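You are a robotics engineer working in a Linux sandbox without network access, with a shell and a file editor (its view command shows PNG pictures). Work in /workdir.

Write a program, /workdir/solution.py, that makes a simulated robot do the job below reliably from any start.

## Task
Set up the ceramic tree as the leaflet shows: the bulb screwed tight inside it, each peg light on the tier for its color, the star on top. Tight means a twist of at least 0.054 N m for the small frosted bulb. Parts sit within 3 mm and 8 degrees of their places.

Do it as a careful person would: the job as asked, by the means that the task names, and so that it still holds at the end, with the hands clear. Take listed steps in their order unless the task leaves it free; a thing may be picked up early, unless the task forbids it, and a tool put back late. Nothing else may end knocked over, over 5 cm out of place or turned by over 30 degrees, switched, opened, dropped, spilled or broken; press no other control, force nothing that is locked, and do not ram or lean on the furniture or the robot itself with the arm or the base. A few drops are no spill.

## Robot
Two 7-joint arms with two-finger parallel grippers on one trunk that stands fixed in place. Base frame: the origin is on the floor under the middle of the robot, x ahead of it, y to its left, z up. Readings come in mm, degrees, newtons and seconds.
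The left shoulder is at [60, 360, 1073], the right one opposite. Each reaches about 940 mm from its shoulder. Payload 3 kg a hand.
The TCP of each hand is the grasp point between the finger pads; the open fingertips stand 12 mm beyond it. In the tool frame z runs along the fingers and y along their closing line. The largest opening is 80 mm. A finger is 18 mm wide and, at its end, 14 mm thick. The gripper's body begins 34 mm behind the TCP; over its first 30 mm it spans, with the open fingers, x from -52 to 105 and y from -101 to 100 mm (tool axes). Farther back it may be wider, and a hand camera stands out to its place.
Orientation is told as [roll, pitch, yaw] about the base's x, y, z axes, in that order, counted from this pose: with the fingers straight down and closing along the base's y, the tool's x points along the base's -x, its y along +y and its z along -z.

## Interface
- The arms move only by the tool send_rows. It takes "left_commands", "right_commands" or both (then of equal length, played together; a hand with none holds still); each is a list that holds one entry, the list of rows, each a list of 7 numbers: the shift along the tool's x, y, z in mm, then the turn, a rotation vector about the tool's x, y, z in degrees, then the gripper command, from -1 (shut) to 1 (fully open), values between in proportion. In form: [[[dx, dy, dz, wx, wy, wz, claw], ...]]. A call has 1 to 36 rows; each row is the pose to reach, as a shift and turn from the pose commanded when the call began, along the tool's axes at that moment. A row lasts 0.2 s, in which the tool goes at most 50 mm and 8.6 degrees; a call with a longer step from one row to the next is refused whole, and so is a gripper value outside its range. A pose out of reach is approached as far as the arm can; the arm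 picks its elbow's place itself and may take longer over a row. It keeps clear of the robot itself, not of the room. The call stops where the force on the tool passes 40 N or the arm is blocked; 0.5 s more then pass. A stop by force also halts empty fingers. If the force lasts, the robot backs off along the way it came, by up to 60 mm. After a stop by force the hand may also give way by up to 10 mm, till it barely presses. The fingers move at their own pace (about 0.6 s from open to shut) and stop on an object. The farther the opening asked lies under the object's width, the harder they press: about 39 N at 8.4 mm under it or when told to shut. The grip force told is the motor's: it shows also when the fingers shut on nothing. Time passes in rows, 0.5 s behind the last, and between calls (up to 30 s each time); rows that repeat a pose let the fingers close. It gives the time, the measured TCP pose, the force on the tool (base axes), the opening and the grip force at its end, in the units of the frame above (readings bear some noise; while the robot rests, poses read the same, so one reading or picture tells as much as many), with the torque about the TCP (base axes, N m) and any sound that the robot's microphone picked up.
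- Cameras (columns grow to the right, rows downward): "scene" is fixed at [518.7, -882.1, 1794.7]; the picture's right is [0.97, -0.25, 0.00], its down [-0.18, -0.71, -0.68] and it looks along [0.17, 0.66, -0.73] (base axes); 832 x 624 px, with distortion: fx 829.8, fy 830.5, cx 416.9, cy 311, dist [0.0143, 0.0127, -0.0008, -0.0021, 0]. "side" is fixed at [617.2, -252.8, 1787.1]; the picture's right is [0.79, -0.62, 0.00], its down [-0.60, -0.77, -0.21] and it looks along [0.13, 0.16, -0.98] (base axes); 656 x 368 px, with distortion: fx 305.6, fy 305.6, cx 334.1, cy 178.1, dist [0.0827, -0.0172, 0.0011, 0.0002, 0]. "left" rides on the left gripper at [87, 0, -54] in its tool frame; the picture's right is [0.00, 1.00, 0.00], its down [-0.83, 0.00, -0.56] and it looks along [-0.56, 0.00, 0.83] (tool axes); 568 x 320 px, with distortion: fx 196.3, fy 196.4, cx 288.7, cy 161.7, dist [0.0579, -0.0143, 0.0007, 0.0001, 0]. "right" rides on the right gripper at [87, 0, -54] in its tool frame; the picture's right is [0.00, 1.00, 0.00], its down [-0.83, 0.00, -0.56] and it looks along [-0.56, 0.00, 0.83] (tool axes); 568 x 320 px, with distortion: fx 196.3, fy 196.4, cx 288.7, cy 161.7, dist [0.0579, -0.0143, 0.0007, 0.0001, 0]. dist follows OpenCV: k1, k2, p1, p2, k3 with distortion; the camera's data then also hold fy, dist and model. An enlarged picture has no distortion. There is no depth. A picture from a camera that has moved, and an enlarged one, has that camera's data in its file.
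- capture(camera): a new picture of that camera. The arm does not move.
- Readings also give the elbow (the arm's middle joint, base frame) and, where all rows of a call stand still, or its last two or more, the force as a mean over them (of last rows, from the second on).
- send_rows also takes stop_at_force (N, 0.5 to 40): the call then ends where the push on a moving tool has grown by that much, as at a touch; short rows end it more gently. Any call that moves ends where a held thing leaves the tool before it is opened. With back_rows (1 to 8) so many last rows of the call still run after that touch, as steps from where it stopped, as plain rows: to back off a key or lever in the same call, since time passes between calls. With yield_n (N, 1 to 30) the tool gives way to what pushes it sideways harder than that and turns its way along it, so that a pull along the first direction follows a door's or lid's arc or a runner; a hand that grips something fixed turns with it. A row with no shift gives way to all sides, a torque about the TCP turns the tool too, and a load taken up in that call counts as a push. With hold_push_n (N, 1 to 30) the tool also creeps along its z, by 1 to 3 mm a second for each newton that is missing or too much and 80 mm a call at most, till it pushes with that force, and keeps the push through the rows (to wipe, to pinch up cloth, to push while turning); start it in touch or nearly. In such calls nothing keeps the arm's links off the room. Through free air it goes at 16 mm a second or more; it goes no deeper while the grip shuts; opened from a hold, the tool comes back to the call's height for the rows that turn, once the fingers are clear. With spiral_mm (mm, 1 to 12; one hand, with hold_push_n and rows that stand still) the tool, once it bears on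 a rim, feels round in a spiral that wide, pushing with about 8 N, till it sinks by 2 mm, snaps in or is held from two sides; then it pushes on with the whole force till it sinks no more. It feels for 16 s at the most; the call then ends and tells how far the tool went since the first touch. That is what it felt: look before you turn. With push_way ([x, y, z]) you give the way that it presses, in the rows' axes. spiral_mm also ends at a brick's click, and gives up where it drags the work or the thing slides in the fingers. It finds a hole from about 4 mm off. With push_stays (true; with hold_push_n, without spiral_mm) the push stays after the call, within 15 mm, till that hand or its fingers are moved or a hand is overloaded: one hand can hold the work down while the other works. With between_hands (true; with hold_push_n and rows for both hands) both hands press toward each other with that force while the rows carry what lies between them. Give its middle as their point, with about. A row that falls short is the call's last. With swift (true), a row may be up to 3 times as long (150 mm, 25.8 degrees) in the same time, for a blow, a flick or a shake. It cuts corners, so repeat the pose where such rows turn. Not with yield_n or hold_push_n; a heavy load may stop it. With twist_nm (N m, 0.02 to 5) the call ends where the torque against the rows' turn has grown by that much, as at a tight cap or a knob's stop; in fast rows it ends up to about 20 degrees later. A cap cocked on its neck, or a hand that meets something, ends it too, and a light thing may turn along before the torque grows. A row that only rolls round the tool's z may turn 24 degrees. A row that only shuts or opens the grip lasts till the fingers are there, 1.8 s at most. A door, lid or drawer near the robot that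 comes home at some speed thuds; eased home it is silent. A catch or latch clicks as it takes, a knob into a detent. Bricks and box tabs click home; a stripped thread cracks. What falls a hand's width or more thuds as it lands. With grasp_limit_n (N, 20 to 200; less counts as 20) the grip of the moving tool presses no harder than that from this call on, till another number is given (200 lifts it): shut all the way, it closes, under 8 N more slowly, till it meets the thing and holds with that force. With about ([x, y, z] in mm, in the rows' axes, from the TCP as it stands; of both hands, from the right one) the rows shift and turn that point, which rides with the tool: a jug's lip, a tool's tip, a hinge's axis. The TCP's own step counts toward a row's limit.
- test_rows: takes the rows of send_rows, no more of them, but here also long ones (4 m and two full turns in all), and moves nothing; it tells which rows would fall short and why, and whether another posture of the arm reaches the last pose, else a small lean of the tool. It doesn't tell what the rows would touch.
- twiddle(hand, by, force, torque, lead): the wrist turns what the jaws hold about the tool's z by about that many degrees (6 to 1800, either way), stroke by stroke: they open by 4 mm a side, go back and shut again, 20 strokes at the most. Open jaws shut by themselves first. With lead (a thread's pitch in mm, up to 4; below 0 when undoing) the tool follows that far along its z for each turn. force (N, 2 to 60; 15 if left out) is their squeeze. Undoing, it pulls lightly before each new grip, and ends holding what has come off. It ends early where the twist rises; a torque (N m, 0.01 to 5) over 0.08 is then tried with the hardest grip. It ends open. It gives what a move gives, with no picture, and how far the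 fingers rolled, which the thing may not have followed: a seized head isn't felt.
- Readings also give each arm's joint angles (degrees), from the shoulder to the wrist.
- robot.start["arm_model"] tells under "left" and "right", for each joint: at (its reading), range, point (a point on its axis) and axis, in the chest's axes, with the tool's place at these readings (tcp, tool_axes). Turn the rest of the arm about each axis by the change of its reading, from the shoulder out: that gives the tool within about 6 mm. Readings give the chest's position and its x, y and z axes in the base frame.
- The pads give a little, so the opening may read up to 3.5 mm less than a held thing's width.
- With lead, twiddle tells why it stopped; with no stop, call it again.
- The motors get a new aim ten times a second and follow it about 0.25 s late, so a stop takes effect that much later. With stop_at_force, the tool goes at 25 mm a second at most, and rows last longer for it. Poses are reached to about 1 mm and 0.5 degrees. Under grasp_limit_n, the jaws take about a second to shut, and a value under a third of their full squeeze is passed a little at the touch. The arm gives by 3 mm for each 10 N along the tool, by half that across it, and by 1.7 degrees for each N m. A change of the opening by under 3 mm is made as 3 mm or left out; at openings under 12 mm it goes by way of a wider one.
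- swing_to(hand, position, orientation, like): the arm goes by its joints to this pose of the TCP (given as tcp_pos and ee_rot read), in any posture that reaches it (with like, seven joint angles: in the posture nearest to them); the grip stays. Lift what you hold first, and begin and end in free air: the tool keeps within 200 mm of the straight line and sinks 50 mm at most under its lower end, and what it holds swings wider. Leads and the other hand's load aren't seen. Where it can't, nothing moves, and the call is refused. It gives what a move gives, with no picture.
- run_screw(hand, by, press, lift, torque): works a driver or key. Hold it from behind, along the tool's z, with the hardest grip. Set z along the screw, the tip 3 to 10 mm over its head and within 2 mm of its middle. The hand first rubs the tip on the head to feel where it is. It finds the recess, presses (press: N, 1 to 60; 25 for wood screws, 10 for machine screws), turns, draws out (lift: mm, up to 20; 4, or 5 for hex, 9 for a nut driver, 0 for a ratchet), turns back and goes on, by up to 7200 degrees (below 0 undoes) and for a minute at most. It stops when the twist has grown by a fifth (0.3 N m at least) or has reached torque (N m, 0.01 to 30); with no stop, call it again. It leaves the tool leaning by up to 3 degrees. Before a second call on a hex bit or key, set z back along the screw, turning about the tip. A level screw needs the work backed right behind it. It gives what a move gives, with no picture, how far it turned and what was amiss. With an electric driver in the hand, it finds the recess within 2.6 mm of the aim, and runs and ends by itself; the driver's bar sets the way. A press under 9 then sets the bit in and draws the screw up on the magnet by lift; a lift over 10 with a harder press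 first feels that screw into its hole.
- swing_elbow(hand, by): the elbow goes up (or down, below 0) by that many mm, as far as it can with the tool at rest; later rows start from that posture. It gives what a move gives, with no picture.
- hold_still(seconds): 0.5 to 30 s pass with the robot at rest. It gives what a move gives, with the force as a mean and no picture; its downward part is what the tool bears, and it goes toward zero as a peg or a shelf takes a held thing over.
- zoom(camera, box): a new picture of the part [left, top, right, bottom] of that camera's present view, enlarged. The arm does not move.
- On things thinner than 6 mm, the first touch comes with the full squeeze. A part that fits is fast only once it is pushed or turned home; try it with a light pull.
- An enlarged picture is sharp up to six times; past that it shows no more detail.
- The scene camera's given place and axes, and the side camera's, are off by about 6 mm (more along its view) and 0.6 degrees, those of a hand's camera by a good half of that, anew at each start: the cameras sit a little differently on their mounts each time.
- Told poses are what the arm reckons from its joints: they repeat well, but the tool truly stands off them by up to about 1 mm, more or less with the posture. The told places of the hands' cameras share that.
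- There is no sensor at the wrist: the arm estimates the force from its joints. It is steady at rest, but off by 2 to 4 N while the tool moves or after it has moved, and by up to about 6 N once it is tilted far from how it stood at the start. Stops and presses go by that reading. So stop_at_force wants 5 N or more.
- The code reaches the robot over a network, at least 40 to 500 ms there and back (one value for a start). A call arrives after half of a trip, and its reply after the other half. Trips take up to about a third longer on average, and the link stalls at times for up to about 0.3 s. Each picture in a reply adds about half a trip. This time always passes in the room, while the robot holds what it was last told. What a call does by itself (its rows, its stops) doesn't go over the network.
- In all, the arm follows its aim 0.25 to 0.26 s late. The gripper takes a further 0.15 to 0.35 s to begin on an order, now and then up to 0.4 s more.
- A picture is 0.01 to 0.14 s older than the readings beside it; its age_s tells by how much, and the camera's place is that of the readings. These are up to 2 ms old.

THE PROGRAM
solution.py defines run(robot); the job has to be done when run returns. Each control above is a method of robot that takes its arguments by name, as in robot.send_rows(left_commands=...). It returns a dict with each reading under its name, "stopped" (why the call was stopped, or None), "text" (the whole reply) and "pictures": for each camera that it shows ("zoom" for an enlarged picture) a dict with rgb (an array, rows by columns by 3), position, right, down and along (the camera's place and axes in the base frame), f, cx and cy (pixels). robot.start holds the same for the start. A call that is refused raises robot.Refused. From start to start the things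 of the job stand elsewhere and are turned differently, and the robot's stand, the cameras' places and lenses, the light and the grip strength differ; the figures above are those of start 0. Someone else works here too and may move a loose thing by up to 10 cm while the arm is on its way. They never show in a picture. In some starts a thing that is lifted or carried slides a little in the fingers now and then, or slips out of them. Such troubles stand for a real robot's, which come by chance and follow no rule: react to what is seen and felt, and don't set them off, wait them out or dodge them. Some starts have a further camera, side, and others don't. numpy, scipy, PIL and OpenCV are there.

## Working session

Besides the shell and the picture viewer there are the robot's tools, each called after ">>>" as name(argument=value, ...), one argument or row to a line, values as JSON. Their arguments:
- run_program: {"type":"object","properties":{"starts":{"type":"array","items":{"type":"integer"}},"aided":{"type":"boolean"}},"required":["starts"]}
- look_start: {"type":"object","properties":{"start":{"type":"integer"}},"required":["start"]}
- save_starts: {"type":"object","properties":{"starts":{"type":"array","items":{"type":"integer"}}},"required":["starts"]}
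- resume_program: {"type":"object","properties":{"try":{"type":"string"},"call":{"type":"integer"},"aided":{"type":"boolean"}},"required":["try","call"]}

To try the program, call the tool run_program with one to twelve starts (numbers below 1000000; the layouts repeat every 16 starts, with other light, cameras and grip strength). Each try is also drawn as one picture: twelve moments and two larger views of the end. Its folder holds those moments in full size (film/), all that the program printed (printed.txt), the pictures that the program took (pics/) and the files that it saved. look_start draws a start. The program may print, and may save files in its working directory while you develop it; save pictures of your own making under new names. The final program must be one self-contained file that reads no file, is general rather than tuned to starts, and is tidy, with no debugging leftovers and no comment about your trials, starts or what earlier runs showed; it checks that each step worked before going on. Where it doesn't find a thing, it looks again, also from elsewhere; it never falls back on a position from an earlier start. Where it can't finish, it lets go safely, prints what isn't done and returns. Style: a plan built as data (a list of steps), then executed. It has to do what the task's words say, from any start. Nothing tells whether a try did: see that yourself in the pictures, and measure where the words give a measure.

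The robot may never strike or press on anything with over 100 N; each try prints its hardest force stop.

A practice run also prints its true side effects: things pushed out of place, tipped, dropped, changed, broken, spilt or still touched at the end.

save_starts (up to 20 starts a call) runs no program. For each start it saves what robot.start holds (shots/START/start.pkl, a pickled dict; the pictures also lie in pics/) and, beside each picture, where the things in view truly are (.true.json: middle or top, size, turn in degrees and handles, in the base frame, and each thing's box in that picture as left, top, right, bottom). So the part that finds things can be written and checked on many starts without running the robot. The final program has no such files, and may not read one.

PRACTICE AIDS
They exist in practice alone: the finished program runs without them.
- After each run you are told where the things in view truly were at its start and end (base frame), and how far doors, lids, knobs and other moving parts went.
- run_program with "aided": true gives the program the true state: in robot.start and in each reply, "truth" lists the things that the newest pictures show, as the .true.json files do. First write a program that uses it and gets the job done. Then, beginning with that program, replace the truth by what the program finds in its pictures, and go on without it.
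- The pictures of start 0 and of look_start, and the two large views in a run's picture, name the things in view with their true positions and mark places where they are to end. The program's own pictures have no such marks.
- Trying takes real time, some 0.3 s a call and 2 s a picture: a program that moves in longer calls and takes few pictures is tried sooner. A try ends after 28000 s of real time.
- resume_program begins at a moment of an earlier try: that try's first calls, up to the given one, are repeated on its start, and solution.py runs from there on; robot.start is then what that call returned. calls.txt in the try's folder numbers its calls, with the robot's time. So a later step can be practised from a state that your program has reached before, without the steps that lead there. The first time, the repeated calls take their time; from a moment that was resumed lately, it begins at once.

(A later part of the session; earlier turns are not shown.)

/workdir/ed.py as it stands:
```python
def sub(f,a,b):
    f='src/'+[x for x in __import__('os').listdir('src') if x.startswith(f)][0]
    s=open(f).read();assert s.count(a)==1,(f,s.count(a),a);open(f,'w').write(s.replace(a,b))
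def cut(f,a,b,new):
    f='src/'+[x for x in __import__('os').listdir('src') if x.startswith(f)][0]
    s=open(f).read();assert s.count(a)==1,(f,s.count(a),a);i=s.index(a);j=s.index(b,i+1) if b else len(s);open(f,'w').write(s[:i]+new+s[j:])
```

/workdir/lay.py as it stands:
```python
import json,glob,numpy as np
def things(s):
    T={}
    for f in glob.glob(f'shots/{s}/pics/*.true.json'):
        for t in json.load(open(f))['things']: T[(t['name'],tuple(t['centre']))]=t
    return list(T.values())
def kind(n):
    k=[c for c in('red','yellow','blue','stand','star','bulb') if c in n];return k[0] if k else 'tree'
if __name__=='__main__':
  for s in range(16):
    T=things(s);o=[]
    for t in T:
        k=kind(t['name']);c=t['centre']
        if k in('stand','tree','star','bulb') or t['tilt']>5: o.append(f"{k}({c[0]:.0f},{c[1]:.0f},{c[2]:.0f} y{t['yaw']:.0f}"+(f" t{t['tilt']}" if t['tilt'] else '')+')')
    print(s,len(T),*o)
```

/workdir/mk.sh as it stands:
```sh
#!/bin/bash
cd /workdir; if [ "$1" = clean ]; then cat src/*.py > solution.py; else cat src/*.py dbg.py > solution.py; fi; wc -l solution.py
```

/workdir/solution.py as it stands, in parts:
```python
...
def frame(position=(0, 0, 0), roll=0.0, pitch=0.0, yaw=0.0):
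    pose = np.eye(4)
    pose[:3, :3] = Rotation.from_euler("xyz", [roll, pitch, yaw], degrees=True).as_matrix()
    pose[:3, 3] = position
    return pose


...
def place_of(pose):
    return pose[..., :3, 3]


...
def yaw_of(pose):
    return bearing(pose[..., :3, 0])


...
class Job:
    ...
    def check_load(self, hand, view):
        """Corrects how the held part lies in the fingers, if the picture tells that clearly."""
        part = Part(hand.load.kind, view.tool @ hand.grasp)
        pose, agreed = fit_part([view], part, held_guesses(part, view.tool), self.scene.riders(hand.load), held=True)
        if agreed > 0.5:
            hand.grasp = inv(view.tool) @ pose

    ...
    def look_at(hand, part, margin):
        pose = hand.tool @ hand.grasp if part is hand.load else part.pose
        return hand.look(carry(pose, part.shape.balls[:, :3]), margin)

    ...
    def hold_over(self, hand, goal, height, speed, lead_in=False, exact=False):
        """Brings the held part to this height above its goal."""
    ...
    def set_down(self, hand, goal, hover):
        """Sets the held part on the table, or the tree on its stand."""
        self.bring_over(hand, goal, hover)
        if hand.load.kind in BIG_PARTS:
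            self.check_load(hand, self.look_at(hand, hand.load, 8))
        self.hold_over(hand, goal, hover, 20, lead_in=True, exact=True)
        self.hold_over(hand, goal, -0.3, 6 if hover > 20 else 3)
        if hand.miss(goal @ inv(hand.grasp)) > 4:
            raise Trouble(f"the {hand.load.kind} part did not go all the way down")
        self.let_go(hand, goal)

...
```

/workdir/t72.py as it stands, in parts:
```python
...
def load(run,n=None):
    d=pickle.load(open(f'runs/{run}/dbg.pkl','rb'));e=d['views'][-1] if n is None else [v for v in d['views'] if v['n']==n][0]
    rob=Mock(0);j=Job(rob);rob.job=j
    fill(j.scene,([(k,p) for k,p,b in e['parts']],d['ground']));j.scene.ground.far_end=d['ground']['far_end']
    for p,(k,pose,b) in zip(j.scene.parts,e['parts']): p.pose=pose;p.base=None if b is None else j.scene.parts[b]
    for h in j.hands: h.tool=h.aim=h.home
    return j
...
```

View /workdir/runs/036_start4013/film.png

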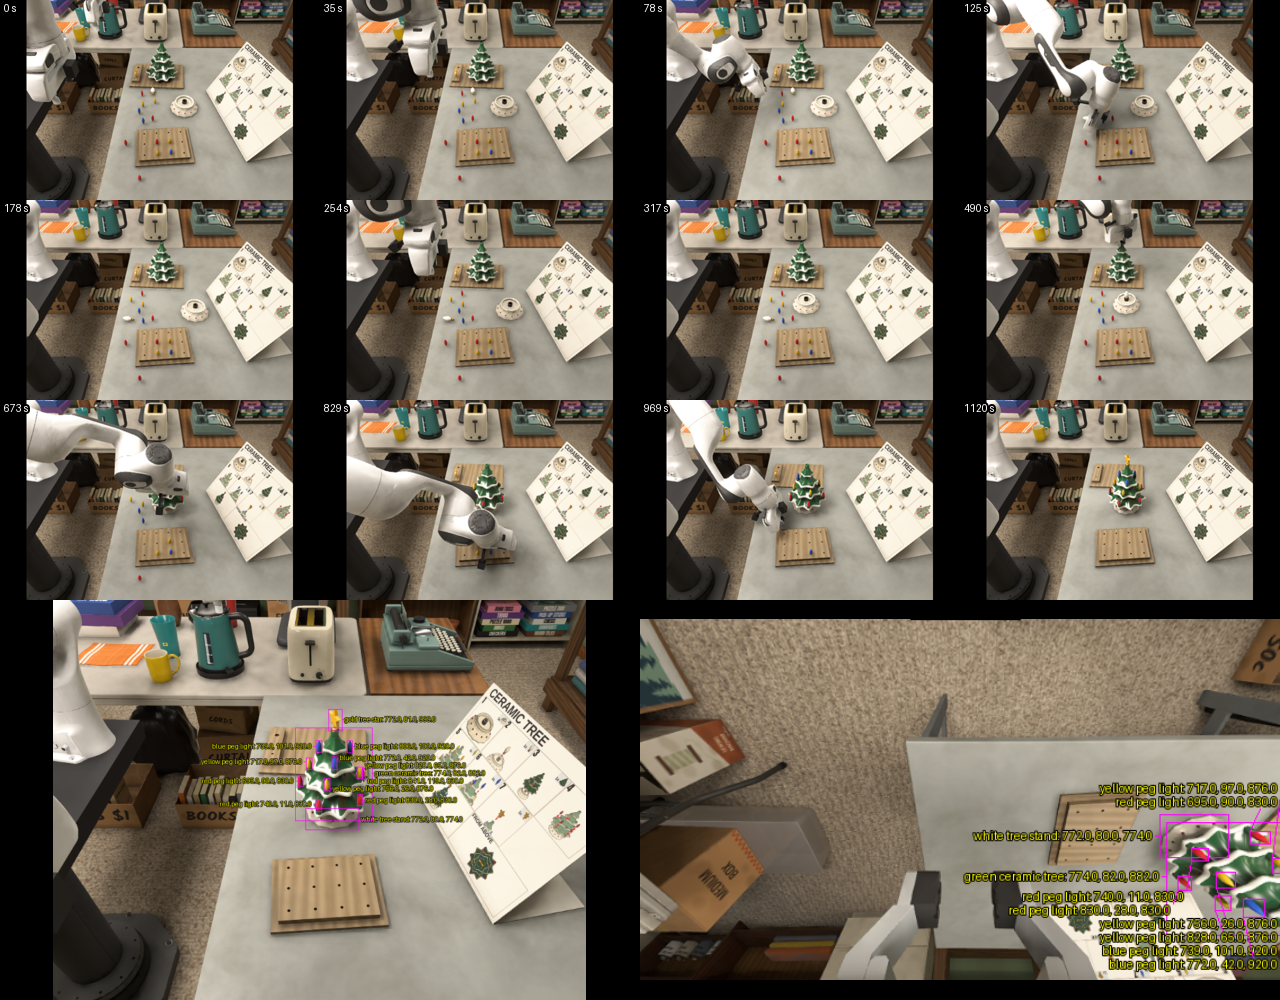

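```bash
cd /workdir; sed -n 28,60p runs/036_start4013/dbg.txt | cut -c1-230; echo ...; sed -n 88,118p runs/036_start4013/dbg.txt | cut -c1-230
```

```text
[  15  183.0]      send_rows l [598.9   8.3 835. ] [ -0.1 -19.8 -89.9] w 0.0 F [ 3.4  0.1 -1.4] Tz -0.16 J [ 28  33   4 112  32  29 -87] E [ 269  241 1294]   
[  17  187.9]      send_rows l [571.4 -19.1 835.1] [  0.2 -20.   -0.3] w 0.0 F [ 1.8  0.7 -0.3] Tz -0.09 J [ 82  42 -42 117  36  19  18] E [ 151  113 1266]   
[  18  187.9]   fit locate bulb [16, 18] q 0.98 moved [-1.5 -0.4  0.8] turn [-0.2 -0.6  0.3] ERR [-0.2 -0.5  0.1] tilt 90.0/90
[  19  187.9] MOVE left stand park up [877.6  46.3 803.1] [ -0. -42. -21.] -> [854.2  55.3 803.1] [ -0. -42. -21.] cost 0.38 skew 0.0 w 0
[  20  192.3]      send_rows l [827.6  65.3 862.5] [  0.  -42.1 -20.8] w 1.9 F [ 2.6  0.8 -0.5] Tz -0.18 J [ 29  55  -6  83  34   1 -27] E [ 331  219 1189]   
[  21  192.3]   fit locate stand [21] q 0.94 moved [-2.1 -1.3  0.6] turn [0.  0.  0.1] ERR [ 1.  -0.9 -0.2] tilt 0.0/0 yaw 28.4/-2.0
[  22  194.7]      send_rows l [859.1  51.1 822.8] [ -0.1 -42.1 -20.8] w 1.9 F [2.  0.1 0.2] Tz -0.06 J [ 30  67 -10  67  32   6 -22] E [ 346  211 1124]   
[  23  194.7]   fit locate stand [21, 23] q 0.88 moved [ 0.1 -0.   0.1] turn [ 0.   0.  -0.1] ERR [ 1.1 -0.9 -0.2] tilt 0.0/0 yaw 28.4/-2.0
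[  24  197.3]      send_rows l [875.4  45.2 803.9] [  0.  -42.1 -20.8] w 1.9 F [ 1.7 -0.3 -1.9] Tz -0.04 J [ 30  74 -12  56  31   9 -19] E [ 351  213 1082]   
[  25  201.3]   WORLD white tree stand [903.  35. 774.] -> [881.  43. 774.] tcp dist 39
[  25  201.3]      send_rows l [853.2  53.3 798.9] [ -0.2 -42.4 -20.6] w 1.9 F [2.2 0.2 5.5] Tz 0.01 J [ 29  69  -7  67  32   3 -23] E [ 349  213 1112] {'hold_push_n': 6, 'push_way': [0.6694548006773618, -4.4590179469978234e-07, 0
[  26  205.2]      send_rows l [802.4  72.7 854.7] [ -0.1 -42.1 -20.8] w 1.9 F [2.2 0.6 1.5] Tz -0.04 J [ 26  51  -1  90  33  -4 -29] E [ 328  229 1206]   
[  26  205.2]       miss [-0.4  0.2 -3.3]
[  27  205.2]   fit locate stand [27] q 0.98 moved [ 0.7 -0.2  0.1] turn [ 0.   0.  -1.1] ERR [ 0.4 -0.2 -0. ] tilt 0.0/0 yaw 27.3/-3.0
[  28  205.2] MOVE left stand park up [881.4  42.8 800.2] [  0.  -38.  -17.7] -> [769.7  80.  799.4] [ -0. -38. -15.] cost 1.60 skew 0.0 w 22
[  29  207.7]      send_rows l [834.1  57.6 862.9] [  0.2 -38.  -17.9] w 34.0 F [-1.9 -0.6  0.1] Tz 0.12 J [ 36  57 -16  79  32   9 -16] E [ 324  199 1179]   
[  30  207.7]   fit locate stand [30] q 0.96 moved [-0.  -0.1 -0.4] turn [0.  0.  0.1] ERR [ 0.4 -0.3 -0.5] tilt 0.0/0 yaw 27.3/-3.0
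[  31  210.1]      send_rows l [866.2  48.2 819.3] [  0.2 -38.  -17.9] w 34.0 F [ 0.5 -1.   0.2] Tz 0.12 J [ 33  70 -17  62  30  14 -12] E [ 344  202 1109]   
[  32  210.1]   fit locate stand [30, 32] q 0.87 moved [-0.1  0.2  0.2] turn [ 0.   0.  -0.1] ERR [ 0.3 -0.1 -0.3] tilt 0.0/0 yaw 27.3/-3.0
[  33  212.8]      send_rows l [880.9  43.2 799.3] [  0.2 -38.  -17.9] w 34.0 F [ 1.9 -0.2  1.1] Tz 0.04 J [ 32  78 -18  50  28  18  -8] E [ 351  211 1064]   
[  34  215.1]      send_rows l [880.9  43.  799.3] [  0.1 -38.  -17.9] w 21.1 F [ 2.1 -0.6  1.7] Tz -0.03 J [ 32  78 -18  50  28  18  -9] E [ 351  211 1064] {'grasp_limit_n': 200}  
[  35  216.7]      send_rows l [881.   43.3 811.1] [  0.2 -38.  -17.9] w 20.2 F [ 1.5  0.1 -4. ] Tz -0.14 J [ 32  76 -18  52  28  18  -9] E [ 350  209 1076]   
[  36  219.8]      send_rows l [769.2  79.9 811.5] [  0.1 -37.7 -15.5] w 20.2 F [ 2.7 -0.9 -2.9] Tz 0.02 J [ 33  52  -8  95  33  -5 -19] E [ 318  206 1202]   
[  37  219.8]   fit check_load stand [37] q 0.83 moved [-0.7 -0.3  1. ] turn [-1.  -1.6  6.4] ERR [ 1.3 -1.7  0.6] tilt 1.7/0 yaw 36.1/6.0
[  38  221.7]      send_rows l [770.2  80.3 810.3] [  0.5 -36.3 -21.8] w 20.2 F [ 1.4  1.1 -3.7] Tz -0.02 J [ 27  51  -2  95  30  -3 -26] E [ 328  228 1206]   
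[  38  221.7] TROUBLE run:2326 | bring_stand:2171 | transfer:2070 | place:2080 | set_down:1987 | hold_over:1975 there is no room to set the stand part down as it is held
[  39  223.1]      send_rows l [770.1  80.3 810.2] [  0.5 -36.3 -21.8] w 20.2 F [ 1.4  1.1 -3.6] Tz -0.03 J [ 27  51  -2  95  30  -3 -26] E [ 328  228 1205]   
[  40  226.3]      send_rows l [880.8  43.4 810.7] [ -0.1 -37.8 -18. ] w 20.2 F [ 1.1 -1.5 -2.4] Tz 0.04 J [ 32  76 -18  52  29  18 -10] E [ 350  210 1076]   
[  41  227.6]      send_rows l [880.8  43.4 810.9] [ -0.1 -37.9 -18. ] w 20.2 F [ 1.1 -1.4 -2.4] Tz 0.04 J [ 32  76 -18  52  29  18 -10] E [ 350  210 1076]   
[  42  229.5]      send_rows l [881.   43.4 800.1] [ -0.1 -37.8 -18. ] w 20.2 F [ 1.3  0.3 -2.8] Tz -0.12 J [ 32  77 -18  50  28  18  -9] E [ 351  212 1066] {'stop_at_force': 7}  
[  43  231.3]      send_rows l [881.2  43.3 799.7] [ -0.1 -37.8 -17.5] w 34.4 F [ 0.5 -0.2 -0.5] Tz 0.09 J [ 32  78 -19  50  28  18  -8] E [ 351  211 1064]   
[  44  233.2]      send_rows l [860.6  50.3 827.3] [ -0.1 -37.8 -17.5] w 34.4 F [ 1.  -1.9 -0.9] Tz 0.06 J [ 34  67 -16  65  30  13 -13] E [ 341  202 1123]   
[  45  237.6]      send_rows l [ 599.   329.7 1100.4] [-0.2 -0.2  0.1] w 34.4 F [ 2.  -0.2  0.5] Tz 0.01 J [ 48  -4 -44 117  -3  65   5] E [ 128  370 1392]   
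...
[  60  269.4]       miss [-1.9 -0.1  0.4]
[  62  274.3]      send_rows l [570.2 -19.  835.8] [ -0.1 -19.7   0. ] w 34.4 F [ 2.5  0.4 -0.1] Tz 0.06 J [ 82  42 -42 117  36  19  18] E [ 152  114 1268]   
[  62  274.3]       miss [-1.4  0.   0.2]
[  63  274.3]   fit locate bulb [61, 63] q 0.99 moved [-1.6 -0.4  0.8] turn [-0.1 -0.3  0.4] ERR [-0.2 -0.5  0.2] tilt 90.0/90
[  64  274.3] MOVE left stand park up [882.8  44.9 799.6] [  0.   38.  169.8] -> [769.7  80.  799.6] [   0.   38. -135.] cost 1.84 skew 0.0 w 22
[  65  281.9]      send_rows l [804.1  44.4 860.3] [  -0.    31.4 -168.6] w 34.4 F [ 1.4 -0.4  2.5] Tz -0.05 J [  37   54  -17   79  -15   25 -126] E [ 315  197 1197]   
[  66  284.6]      send_rows l [833.7  52.9 862.2] [ -0.1  37.7 169.9] w 34.4 F [ 1.3 -1.2  0.4] Tz -0.01 J [  26   55   -6   79  -18   10 -150] E [ 341  236 1185]   
[  66  284.6]       miss [-0.6 -0.7 -0.4]
[  67  284.6]   fit locate stand [67] q 0.91 moved [-2.6 -1.3 -1.9] turn [ 0.   0.  -0.1] ERR [ 0.2 -0.4 -2.5] tilt 0.0/0 yaw 4.7/4.0
[  68  287.1]      send_rows l [864.3  46.9 817.4] [ -0.1  37.6 169.9] w 34.4 F [-0.8  1.   0.4] Tz 0.02 J [  23   68   -4   62  -17   14 -152] E [ 360  238 1117]   
[  69  287.1]   fit locate stand [67, 69] q 0.77 moved [-0.2  0.3  0.8] turn [0. 0. 0.] ERR [ 0.  -0.1 -1.7] tilt 0.0/0 yaw 4.7/4.0
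[  70  289.8]      send_rows l [879.1  43.6 799.3] [  0.   38.1 169.4] w 34.4 F [ 1.3 -1.5  2.4] Tz 0.1 J [  22   75   -2   52  -17   17 -154] E [ 364  241 1075]   
[  71  290.9]      send_rows l [880.2  43.9 799.3] [  0.   38.1 169.9] w 34.2 F [0.3 0.2 4.1] Tz -0.04 J [  22   75   -3   51  -17   17 -153] E [ 364  240 1073]   
[  72  292.8]      send_rows l [880.3  44.4 799.3] [  0.   38.2 169.8] w 21.1 F [0.8 0.4 4.6] Tz 0.06 J [  22   75   -3   51  -17   17 -154] E [ 364  241 1073] {'grasp_limit_n': 200}  
[  73  294.4]      send_rows l [881.1  44.7 809.7] [  0.   38.1 169.9] w 21.1 F [-0.1 -0.4 -4.1] Tz 0.0 J [  22   74   -2   52  -17   17 -154] E [ 364  241 1082]   
[  73  294.4]       miss [ 0.8  0.3 -1.6]
[  74  297.7]      send_rows l [769.4  80.  809.7] [   0.1   38.1 -134.4] w 20.2 F [-0.5 -1.7 -3.6] Tz 0.08 J [ 54  62 -36  80 -10  38 -90] E [ 284  139 1161]   
[  74  297.7]       miss [-0.  -0.5 -1.6]
[  75  297.7]   fit check_load stand [75] q 0.90 moved [-0.8  0.4 -1.4] turn [-0.2 -1.   7. ] ERR [-0.8 -0.2 -2. ] tilt 1.0/0 yaw 67.4/67.0
[  76  299.8]      send_rows l [770.9  79.4 811.3] [  -1.    37.5 -142.6] w 20.2 F [-0.5 -0.2 -4.2] Tz -0.12 J [ 54  61 -36  83 -10  32 -97] E [ 283  141 1169]   
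[  77  300.9]      send_rows l [770.3  80.8 813.6] [  -0.9   37.4 -142.5] w 20.2 F [-0.9 -0.1 -3.9] Tz -0.05 J [ 54  60 -36  84 -10  32 -98] E [ 282  142 1172]   
[  77  300.9]       miss [-0.1  0.8  0.9]
[  78  303.4]      send_rows l [770.6  80.9 801.5] [  -0.9   37.4 -142.5] w 20.2 F [-0.9 -1.3 -4.9] Tz 0.12 J [ 53  62 -36  83 -10  31 -97] E [ 285  141 1164]   
[  78  303.4]       miss [0.2 0.9 1.1]
[  79  305.4]      send_rows l [770.4  80.1 800.6] [  -1.2   37.6 -142.3] w 34.4 F [-1.3 -1.1  0. ] Tz -0.08 J [ 53  62 -36  82 -10  32 -96] E [ 285  140 1162]   
[  80  307.5]      send_rows l [744.8  59.4 845.2] [  -1.2   37.6 -142.3] w 34.4 F [ 0.8 -0.5 -0.6] Tz 0.03 J [ 58  55 -37  88 -12  34 -95] E [ 259  134 1200]   
[  80  307.5]       miss [0.2 0.7 1. ]
[  81  307.5]   fit locate stand [81] q 0.77 moved [ 0.8 -0.1 -1.5] turn [0.  0.  0.7] ERR [ 0.5 -1.1 -2.4] tilt 0.0/0 yaw 60.7/61.0
[  82  314.8]      send_rows l [ 488.5  449.  1103.8] [0.2 0.1 0.3] w 34.4 F [-0.2  0.  -2.1] Tz 0.01 J [ 46 -34 -50 134 -27  71  11] E [  15  498 1366]   
[  82  314.8]       miss [-1.2 -0.9  0.6]
[  83  316.7]      swing_to l [ 490.   450.  1103.5] [ 0.1 -0.1  0.2] w 34.4 F [ 0.6 -0.2 -0.6] Tz 0.02 J [ 11 -22 -21 135  -8  65  -5] E [  21  398 1395] {'hand': 'left', 'position': [489.7, 449.9, 1103.2], 'orientation': [0, 0, 
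```

```bash
cd /workdir; cat > /tmp/x.py <<'EOF'
from ed import *
sub('g','''            self.check_load(hand, self.look_at(hand, hand.load, 8))
        self.hold_over(hand, goal, hover, 20, lead_in=True, exact=True)
''','''            self.check_load(hand, self.look_at(hand, hand.load, 8))
        if hand.load.kind == "stand":
            goal = frame(place_of(goal), yaw=yaw_of(hand.tool @ hand.grasp))
        self.hold_over(hand, goal, hover, 20, lead_in=True, exact=True)
''')
EOF
PYTHONPATH=. python3 /tmp/x.py; ./mk.sh; (OMP_NUM_THREADS=1 python3 mock.py 1,2,4,7 | cut -c1-110 > tmp/mockA.txt 2>&1 &); OMP_NUM_THREADS=1 python3 mock.py 9,11,13,14 | cut -c1-110; sleep 5; cat tmp/mockA.txt
./mk.sh clean; awk 'length>120{print FILENAME": "FNR": "length}' solution.py; python3 -m pyflakes solution.py 2>&1 | head; python3 -c "import ast;ast.parse(open('solution.py').read());print('parses')"; grep -nE "open\(|pickle|truth|imwrite|print\(|TODO|debug|start [0-9]|trial" solution.py
```

```text
2453 solution.py
The tree is set up.
9 OK site [629.8 -10.  749.1] t16 calls 315 rows 3024 Ryell~0.2 Lbulb~1.9 Rblue~0.1 Rred~0.4 Rred~2.2 Rstan~0.
The tree is set up.
11 OK site [770.   90.  751.4] t9 calls 275 rows 2546 Lbulb~2.1 Lstan~0.5 Rbulb>2.4 Ltree>0.4 Rred>1.2 Rred>0.
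The tree is set up.
13 OK site [770.1  80.  750.4] t9 calls 289 rows 2680 Ryell~0.1 Lbulb~2.9 Lstan~0.4 Rbulb>1.9 Ltree>0.5 Rred>0
The tree is set up.
14 OK site [739.8  60.  749.7] t9 calls 308 rows 2926 Rred~0.2 Lred~0.1 Ryell~0.1 Rred~3.1 Lyell~0.7 Lstan~0.7
The tree is set up.
1 OK site [640.  20. 752.] t8 calls 286 rows 2694 Rred~0.4 Rblue~0.6 Rstan~0.2 Lbulb>2.6 Ltree>0.0 Rred>0.3 Lr
The tree is set up.
2 OK site [750.1  90.  750.3] t11 calls 293 rows 2767 Rbulb~2.8 Ryell~2.2 Lstan~1.1 Lbulb>2.3 Ltree>0.0 Rred>0
The tree is set up.
4 OK site [669.9  20.  750.4] t12 calls 302 rows 3000 Lbulb~2.9 Rred~0.8 Rred~5.3 Rstan~0.9 Lbulb>1.7 Ltree>0.
The tree is set up.
7 OK site [729.9  80.  750.4] t6 calls 268 rows 2464 Lbulb~2.1 Lstan~0.4 Lbulb>1.2 Ltree>0.0 Rred>0.6 Rred>0.5
2339 solution.py
python3.13: No module named pyflakes
parses
2331:            print(f"Could not {step.name}: {trouble}.")
2339:    print(f"Not done: {'; '.join(left)}." if left else "The tree is set up.")
```

```bash
cd /workdir; cat src/b_vision.py
```

```text
# ------------------------------------------------------------------------------------------------ pictures

class View:
    """An undistorted picture with the pose of its camera (x right, y down, z along) and of the tool."""

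    def __init__(self, picture, camera, tool, gain, opening, load=()):
        self.rgb = picture["rgb"].astype(np.float32) * gain
        self.f, self.centre = picture["f"], np.array([picture["cx"], picture["cy"]]) - 0.5
        self.camera, self.tool, self.opening, self.load = camera, tool, opening, list(load)
        self.size = self.rgb.shape[:2]
        self.cache = {}

    @property
    def eye(self):
        return place_of(self.camera)

    def project(self, points):
        local = (points - self.eye) @ self.camera[:3, :3]
        return local[..., :2] / np.maximum(local[..., 2:], 1.0) * self.f + self.centre

    def scale(self, points):
        """Pixels per mm at these points."""
        return self.f / np.maximum((points - self.eye) @ self.camera[:3, 2], 1.0)

    def rays(self, pixels):
        return np.c_[(pixels - self.centre) / self.f, np.ones(len(pixels))] @ self.camera[:3, :3].T

    @staticmethod
    def sample(image, pixels):
        return ndimage.map_coordinates(image, [pixels[..., 1], pixels[..., 0]], np.float32, order=1, cval=np.nan)

    def stencil(self, hulls, grow=0):
        """Where these convex pieces lie in the picture."""
        mask = np.zeros(self.size, np.uint8)
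        for points in hulls:
            pixels = np.clip(self.project(points[self.scale(points) < self.f / 5]), -8000, 8000)
            if len(pixels):
                cv2.fillConvexPoly(mask, cv2.convexHull(np.round(pixels * 8).astype(np.int32)), 1, shift=3)
        return cv2.dilate(mask, np.ones((2 * grow + 1,) * 2, np.uint8))

    def fingers(self):
        inner = self.opening / 2
        boxes = [((-9, inner + 1, -6), (9, inner + 14, 10)), ((-11, inner + 9, -34), (11, inner + 26, -6))]
        return [carry(self.tool, block(low, high) * [1, side, 1]) for low, high in boxes for side in (-1, 1)]

    def contrast(self, colour):
        """A picture that is bright where things have this colour, in the shade as in the light."""
        if colour not in self.cache:
            shade = (self.rgb.max(2) + 0.6) / 1.3 if colour in (*PEG_COLOURS, "brass") else 1
            self.cache[colour] = self.rgb @ np.array(CONTRASTS[colour], np.float32) / shade
        return self.cache[colour]

    def mask(self, colour):
        if "masks" not in self.cache:
            self.cache["masks"] = colour_masks(self.rgb)
        return self.cache["masks"][colour]

    def thickness(self, colour):
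        """For each pixel, how deep it lies inside a patch of this colour."""
        if (colour, "thickness") not in self.cache:
            mask = cv2.morphologyEx(self.mask(colour).astype(np.uint8), cv2.MORPH_CLOSE, np.ones((3, 3), np.uint8))
            if colour != "white":
                mask = ndimage.binary_fill_holes(mask).astype(np.uint8)
            self.cache[colour, "thickness"] = cv2.distanceTransform(mask, cv2.DIST_L2, 5)
        return self.cache[colour, "thickness"]


CONTRASTS = {"red": (1, -0.8, -0.2), "yellow": (0.5, 0.5, -1), "brass": (0.6, 0.4, -1), "blue": (-0.8, -0.2, 1),
             "white": (0.2, 0.3, 0.5), "black": (-0.3, -0.4, -0.3), "rim": (1, -0.6, 0.6)}


def table_colour(rgb):
    """The commonest near-grey colour of a picture."""
    pixels = rgb.reshape(-1, 3)
    top = pixels.max(1)
    return np.median(pixels[top - pixels.min(1) <= 0.2 * top], axis=0)


def colour_masks(rgb):
    """Colour classes of a picture whose gain makes the table grey, at a level near 1."""
    hue, saturation, value = cv2.split(cv2.cvtColor(cv2.GaussianBlur(rgb, (0, 0), 0.7), cv2.COLOR_RGB2HSV))
    pale = saturation < 0.13
    level = np.clip(np.median(value[pale]), 0.7, 1.3) if pale.any() else 1.0

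    def near(middle, width):
        return np.abs(wrapped(hue - middle)) < width

    return {"red": near(357, 15) & (saturation > 0.42) & (value > 0.25),
            "yellow": (near(47, 11) & (saturation > 0.55) | near(51, 9) & (saturation > 0.38)) & (value > 0.4),
            "brass": near(44, 12) & (saturation > 0.5) | near(48, 8) & (saturation > 0.33),
            "blue": near(225, 22) & (saturation > 0.38) & (value > 0.25),
            "green": near(140, 35) & (saturation > 0.25),
            "wood": near(31, 11) & (saturation > 0.22) & (saturation < 0.65),
            "white": (saturation < 0.2) & (value > 1.14 * level),
            "black": (value < 0.62 * level) & (saturation < 0.4),
            "table": (saturation < 0.1) & (np.abs(value / level - 0.95) < 0.35)}


# ------------------------------------------------------------------------------------------------ fitting

def line_edges(view, colour, points, along, inward):
    """Edge samples on a line; `inward` points to the side that has the colour."""
    pixels = view.project(points)
    normals = unit(view.project(points + along) - pixels)[:, ::-1] * [1, -1]
    normals *= -np.sign(np.sum((view.project(points + inward) - pixels) * normals, axis=1))[:, None]
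    return colour, points, normals


def outline_edges(view, part, ignored, sunk):
    """Edge samples along the outline of a part, but for its stem if that is sunk in a hole."""
    hulls = part.hulls()
    own = view.stencil(hulls)
    for (colour, _), hull in zip(part.shape.pieces, hulls):
        pixels = view.project(hull)
        corners = cv2.convexHull(pixels.astype(np.float32), returnPoints=False)[:, 0]
        corners = np.r_[corners, corners[0]]
        sides = np.diff(pixels[corners], axis=0)
        run = np.r_[0, np.cumsum(norm(sides, axis=1))]
        stations = np.linspace(0, run[-1], int(np.clip(run[-1] / 2, 8, 120)), endpoint=False)
        points = np.transpose([np.interp(stations, run, values) for values in hull[corners].T])
        normals = unit(sides[np.searchsorted(run, stations, "right") - 1])[:, ::-1] * [1, -1]
        seen = view.sample(own | ignored, view.project(points) + 2.5 * normals) == 0
        if sunk:
            seen &= (points - place_of(part.pose)) @ axis_of(part.pose) > STEM - 0.5
        yield colour, points[seen], normals[seen]


def rim_edges(view, tree, ignored):
    """Edge samples along the visible stretches of the tree's rims."""
    posts = [carry(tree.pose, mouth + lathe((-11, 7.5), (1, 7.5))) for tier in TIERS[:3] for mouth in tier.mouths()]
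    hidden = ignored | view.stencil(posts)
    for tier, hull in reversed(list(zip(TIERS, tree.hulls()))):
        angles = np.linspace(0.3, 360.3, tier.tips * 22, endpoint=False)
        points = carry(tree.pose, tier.rim(angles))
        along = unit(carry(tree.pose, tier.rim(angles + 0.2)) - points)
        outward, up = np.cross(along, axis_of(tree.pose)), axis_of(tree.pose)
        seen = np.sum((outward + up) * unit(view.eye - points), axis=1) > 0.4
        seen &= view.sample(hidden, view.project(points)) == 0
        yield line_edges(view, "rim", points[seen], along[seen], (outward - up)[seen])
        hidden = hidden | view.stencil([hull], 2)


def stand_edges(view, stand, ignored):
    """Edge samples round the socket and round those of the red dots that face the camera."""
    def shown(colour, points, along, inward, wanted=True):
        seen = wanted & (view.sample(ignored, view.project(points)) == 0)
        along, inward = np.broadcast_to(along, points.shape), np.broadcast_to(inward, points.shape)
        return line_edges(view, colour, points[seen], along[seen], inward[seen])

    up = axis_of(stand)
    facing = stand @ frame(yaw=bearing(carry(inv(stand), view.eye)))
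    ways = ring(1, 0, 60, -60)[:21] @ facing[:3, :3].T
    slope = np.tan(np.radians(elevation(carry(inv(stand), view.eye) - RIM_TOP * UP)))
    yield shown("black", carry(stand, 34.4 * UP) + 11 * ways, np.cross(up, ways), up, slope > 0.42)
    yield shown("black", carry(stand, (SOCKET_TOP - 0.3) * UP) - 10.7 * ways, np.cross(up, ways), ways - up)
    for side in (-1, 1):
        points = np.linspace((1, 11 * side, 35), (1, 11 * side, SOCKET_TOP - 1.5), 15)
        over_rim = points[:, 2] > RIM_TOP + 1.5 - 36 * slope
        yield shown("black", carry(facing, points), up, -side * facing[:3, 1], over_rim)
    for dot in carry(stand, STAND_DOTS):
        outward, sight = unit(dot - carry(stand, -20 * UP)), unit(view.eye - dot)
        ways = unit(np.cross(sight, ring(1, 0, 16) @ view.camera[:3, :3].T))
        in_sight = (ways @ outward > -0.3) & (outward @ sight > 0.1)
        yield shown("red", dot + 2.6 * ways, np.cross(sight, ways), -ways, in_sight)


PAD_LINES = [((8.75, 3, 9.82), (8.75, 8, 9.82), (0, 0, -1)), ((8.75, 9.15, -4), (8.75, 9.15, 8), (0, -1, 0)),
             ((7, 7.64, -5.8), (-7, 7.64, -5.8), (0, -1, 0)), ((-8.75, 2, -5.18), (-8.75, 7, -5.18), (0, 0, 1))]


def pad_edges(view, tool):
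    """Edge samples along the black finger pads."""
    for (start, end, inward), side in itertools.product(PAD_LINES, (-1, 1)):
        mirror = np.array([1, side, 1])
        points = carry(tool, (np.linspace(start, end, 16) + [0, view.opening / 2, 0]) * mirror)
        yield line_edges(view, "black", points, unit(points[1] - points[0]), tool[:3, :3] @ (inward * mirror))


def trace(view, colour, points, normals, reach):
    """For each edge sample, the plane through the eye in which the nearest strong edge lies, and its strength."""
    pixels = view.project(points)
    span = np.ceil(max(2.0, reach * np.median(view.scale(points))))
    steps = np.arange(-span - 1.5, span + 1.6, 0.5)
    profile = view.sample(view.contrast(colour), pixels[:, None] + normals[:, None] * steps[:, None])
    fall, steps = np.nan_to_num(profile[:, :-4] - profile[:, 4:]), steps[2:-2]
    if colour == "white":
        fall = np.abs(fall)
    best = np.clip(np.argmax(fall * (1 - 0.4 * (steps / steps[-1]) ** 2), axis=1), 1, len(steps) - 2)
    before, peak, after = (fall[np.arange(len(best)), best + k] for k in (-1, 0, 1))
    offset = steps[best] + np.clip((before - after) / np.minimum(before - 2 * peak + after, -1e-6), -2, 2) / 4
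    across = np.sum(((pixels - view.centre) + normals * offset[:, None]) * normals, axis=1) / view.f
    planes = unit(np.c_[normals, -across]) @ view.camera[:3, :3].T
    return planes, np.clip(peak / 0.08 - 0.5, 0, 1)


def fit_edges(views, edges, guess, pivot, play, reach, axes):
    """Moves a pose till its edges lie on those of the pictures.

    `play` holds the expected errors of the guess: three shifts and three turns about `pivot`, along `axes`.
    Returns the pose and the share of the edge samples that agree with it.
    """
    spread = np.r_[play[:3], np.radians(play[3:]), 0.5]
    change, pose, agreed = np.zeros(7), guess, 0.0
    for reach in np.geomspace(reach, 0.8, 5):
        found = [(points, *trace(view, colour, points, normals, reach), np.tile(view.eye, (len(points), 1)),
                  1 / view.scale(points))
                 for view in views for colour, points, normals in edges(view, pose) if len(points)]
        if not found:
            return guess, 0.0
        points, planes, strength, eyes, pixel = (np.concatenate(column) for column in zip(*found))
        local = carry(inv(pose), points)
        noise = np.hypot(0.1, 0.4 * pixel)
        for _ in range(4):
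            points = carry(pose, local)
            miss = np.sum(planes * (points - eyes), axis=1) + change[6] * pixel
            arms = points - pivot - axes @ change[:3]
            slope = np.c_[planes @ axes, np.cross(arms, planes) @ axes, pixel] * spread
            weight = strength / (1 + (miss / np.maximum(reach / 3, noise)) ** 2) / noise ** 2
            weight *= min(1.0, 40 * len(views) / len(miss))
            change += spread * np.linalg.solve(slope.T @ (slope * weight[:, None]) + np.eye(7),
                                               -slope.T @ (weight * miss) - change / np.maximum(spread, 1e-9))
            motion = frame(pivot + axes @ change[:3])
            motion[:3, :3] = Rotation.from_rotvec(axes @ change[3:6]).as_matrix()
            pose = motion @ shifted(guess, -pivot)
        agreed = np.mean(strength * (np.abs(miss) < 3 * noise))
    return pose, agreed


def edges_of(part, views, others=(), held=False, sunk=False):
    """The function that gives the part's edges in a view at a pose."""
    def in_the_way(view):
        nearer = [other for other in others if other not in (part, part.base) and (
            other.kind == part.kind or other.base is part or view.scale(other.middle) > view.scale(part.middle))]
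        return view.stencil(hulls_of(nearer) + view.fingers() + ([] if held else view.load), 2)

    ignored = {view: in_the_way(view) for view in views}
    if part.kind == "tree":
        return lambda view, pose: rim_edges(view, Part("tree", pose), ignored[view])
    if part.kind == "stand":
        return lambda view, pose: stand_edges(view, pose, ignored[view])
    return lambda view, pose: outline_edges(view, Part(part.kind, pose), ignored[view], sunk)


@dataclass
class Guess:
    """Where a fit begins.  The play is along the given axes, or else along the part's own."""
    pose: np.ndarray
    play: tuple
    reach: float
    handicap: float = 0.0
    axes: np.ndarray = None


def fit_part(views, part, guesses, others=(), held=False, sunk=False):
    """The part's pose as the pictures show it, and how well they agree."""
    edges, fits = edges_of(part, views, others, held, sunk), []
    for guess in guesses:
        axes = (guess.pose if guess.axes is None else guess.axes)[:3, :3]
        pose, agreed = fit_edges(views, edges, guess.pose, carry(guess.pose, part.shape.middle * UP),
                                 np.array(guess.play, float), guess.reach, axes)
        fits.append((agreed - guess.handicap, pose, agreed))
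    return max(fits, key=lambda fit: fit[0])[1:]


def held_guesses(part, tool):
    """The part is in the fingers as it was, or has slid.  The star is seen edge on, which hides its distance."""
    depth = part.kind != "star"
    firm = (0.7, 0.5, 0.7, 0.5, 0.5, 1) if part.kind in BIG_PARTS else (depth, 0.3, 1, 1, 1, 1)
    return [Guess(part.pose, firm, 3.5, 0, tool), Guess(part.pose, (4 * depth, 0.5, 4, 2, 8, 2), 8.0, 0.12, tool)]


def resting_guesses(part, table, play, reach):
    pose, shifts = part.pose, (play, play, play)
    if part.kind == "stand":
        return [Guess(pose @ frame(yaw=turn), (play, play, min(play, 1.5), 0, 0, 2), reach, abs(turn) / 200)
                for turn in (0, 6, -6, 12, -12)]
    if part.kind == "tree":
        plumb = frame([*part.middle[:2], table + TREE_SEAT if part.base else pose[2, 3]], yaw=yaw_of(pose))
        return [Guess(plumb, (*shifts, 0.2, 0.2, play), reach), Guess(pose, (*shifts, 3, 3, play), reach, 0.1)]
    twist = 2 * play * (part.kind == "star")
    if part.upright:
        plumb = frame(part.middle - part.shape.middle * UP, yaw=yaw_of(pose))
        return [Guess(plumb, (*shifts, 0, 0, twist), reach), Guess(pose, (*shifts, 10, 10, twist), reach, 0.15)]
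    if part.examined:
        return [Guess(pose, (play, play, 0, 0, 0, 3 * play), reach, axes=np.eye(3))]
    others = [pose @ turn for turn in part.shape.lookalikes if tilt_of(pose @ turn) < 125]
    return [Guess(option, (*shifts, 3 * play, 3 * play, twist), reach) for option in (pose, *others)]


def fit_resting(views, part, others, table, play, reach, like=None):
    """The fit for a part that rests on something, within about `play` mm of where it, or else `like`, is."""
    like = like or part
    sunk = tilt_of(like.pose) < 25 and like.pose[2, 3] > table + 5
    return fit_part(views, part, resting_guesses(like, table, play, reach), others, sunk=sunk)


def best_shift(views, edges, pose, offsets, gap):
    """Of the given shifts of a pose, the one whose edges meet the most contrast: (score, shifted pose)."""
    score = np.zeros(len(offsets))
    for view in views:
        for colour, points, normals in edges(view, pose):
            pixels, image = view.project(points + offsets[:, None]), view.contrast(colour)
            step = normals * gap * view.scale(points)[:, None]
            fall = view.sample(image, pixels - step) - view.sample(image, pixels + step)
            score += np.tanh(np.nan_to_num(fall) / 0.6).sum(1)
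    return score.max(), shifted(pose, offsets[np.argmax(score)])


def true_mount(view):
    """The camera's pose on the tool, from where the picture shows the finger pads, and how well they agree."""
    sight = unit(place_of(view.tool) - view.eye)
    axes = np.array([view.tool[:3, 1], np.cross(sight, view.tool[:3, 1]), sight])
    _, tool = best_shift([view], pad_edges, view.tool, lattice((9, 0.6), (9, 0.6), (12, 2)) @ axes, 0.6)
    tool, agreed = fit_edges([view], pad_edges, tool, view.eye, np.array([3, 3, 3, 0.22, 0.22, 0.22]), 1.5, axes.T)
    return inv(tool) @ view.camera, agreed
```

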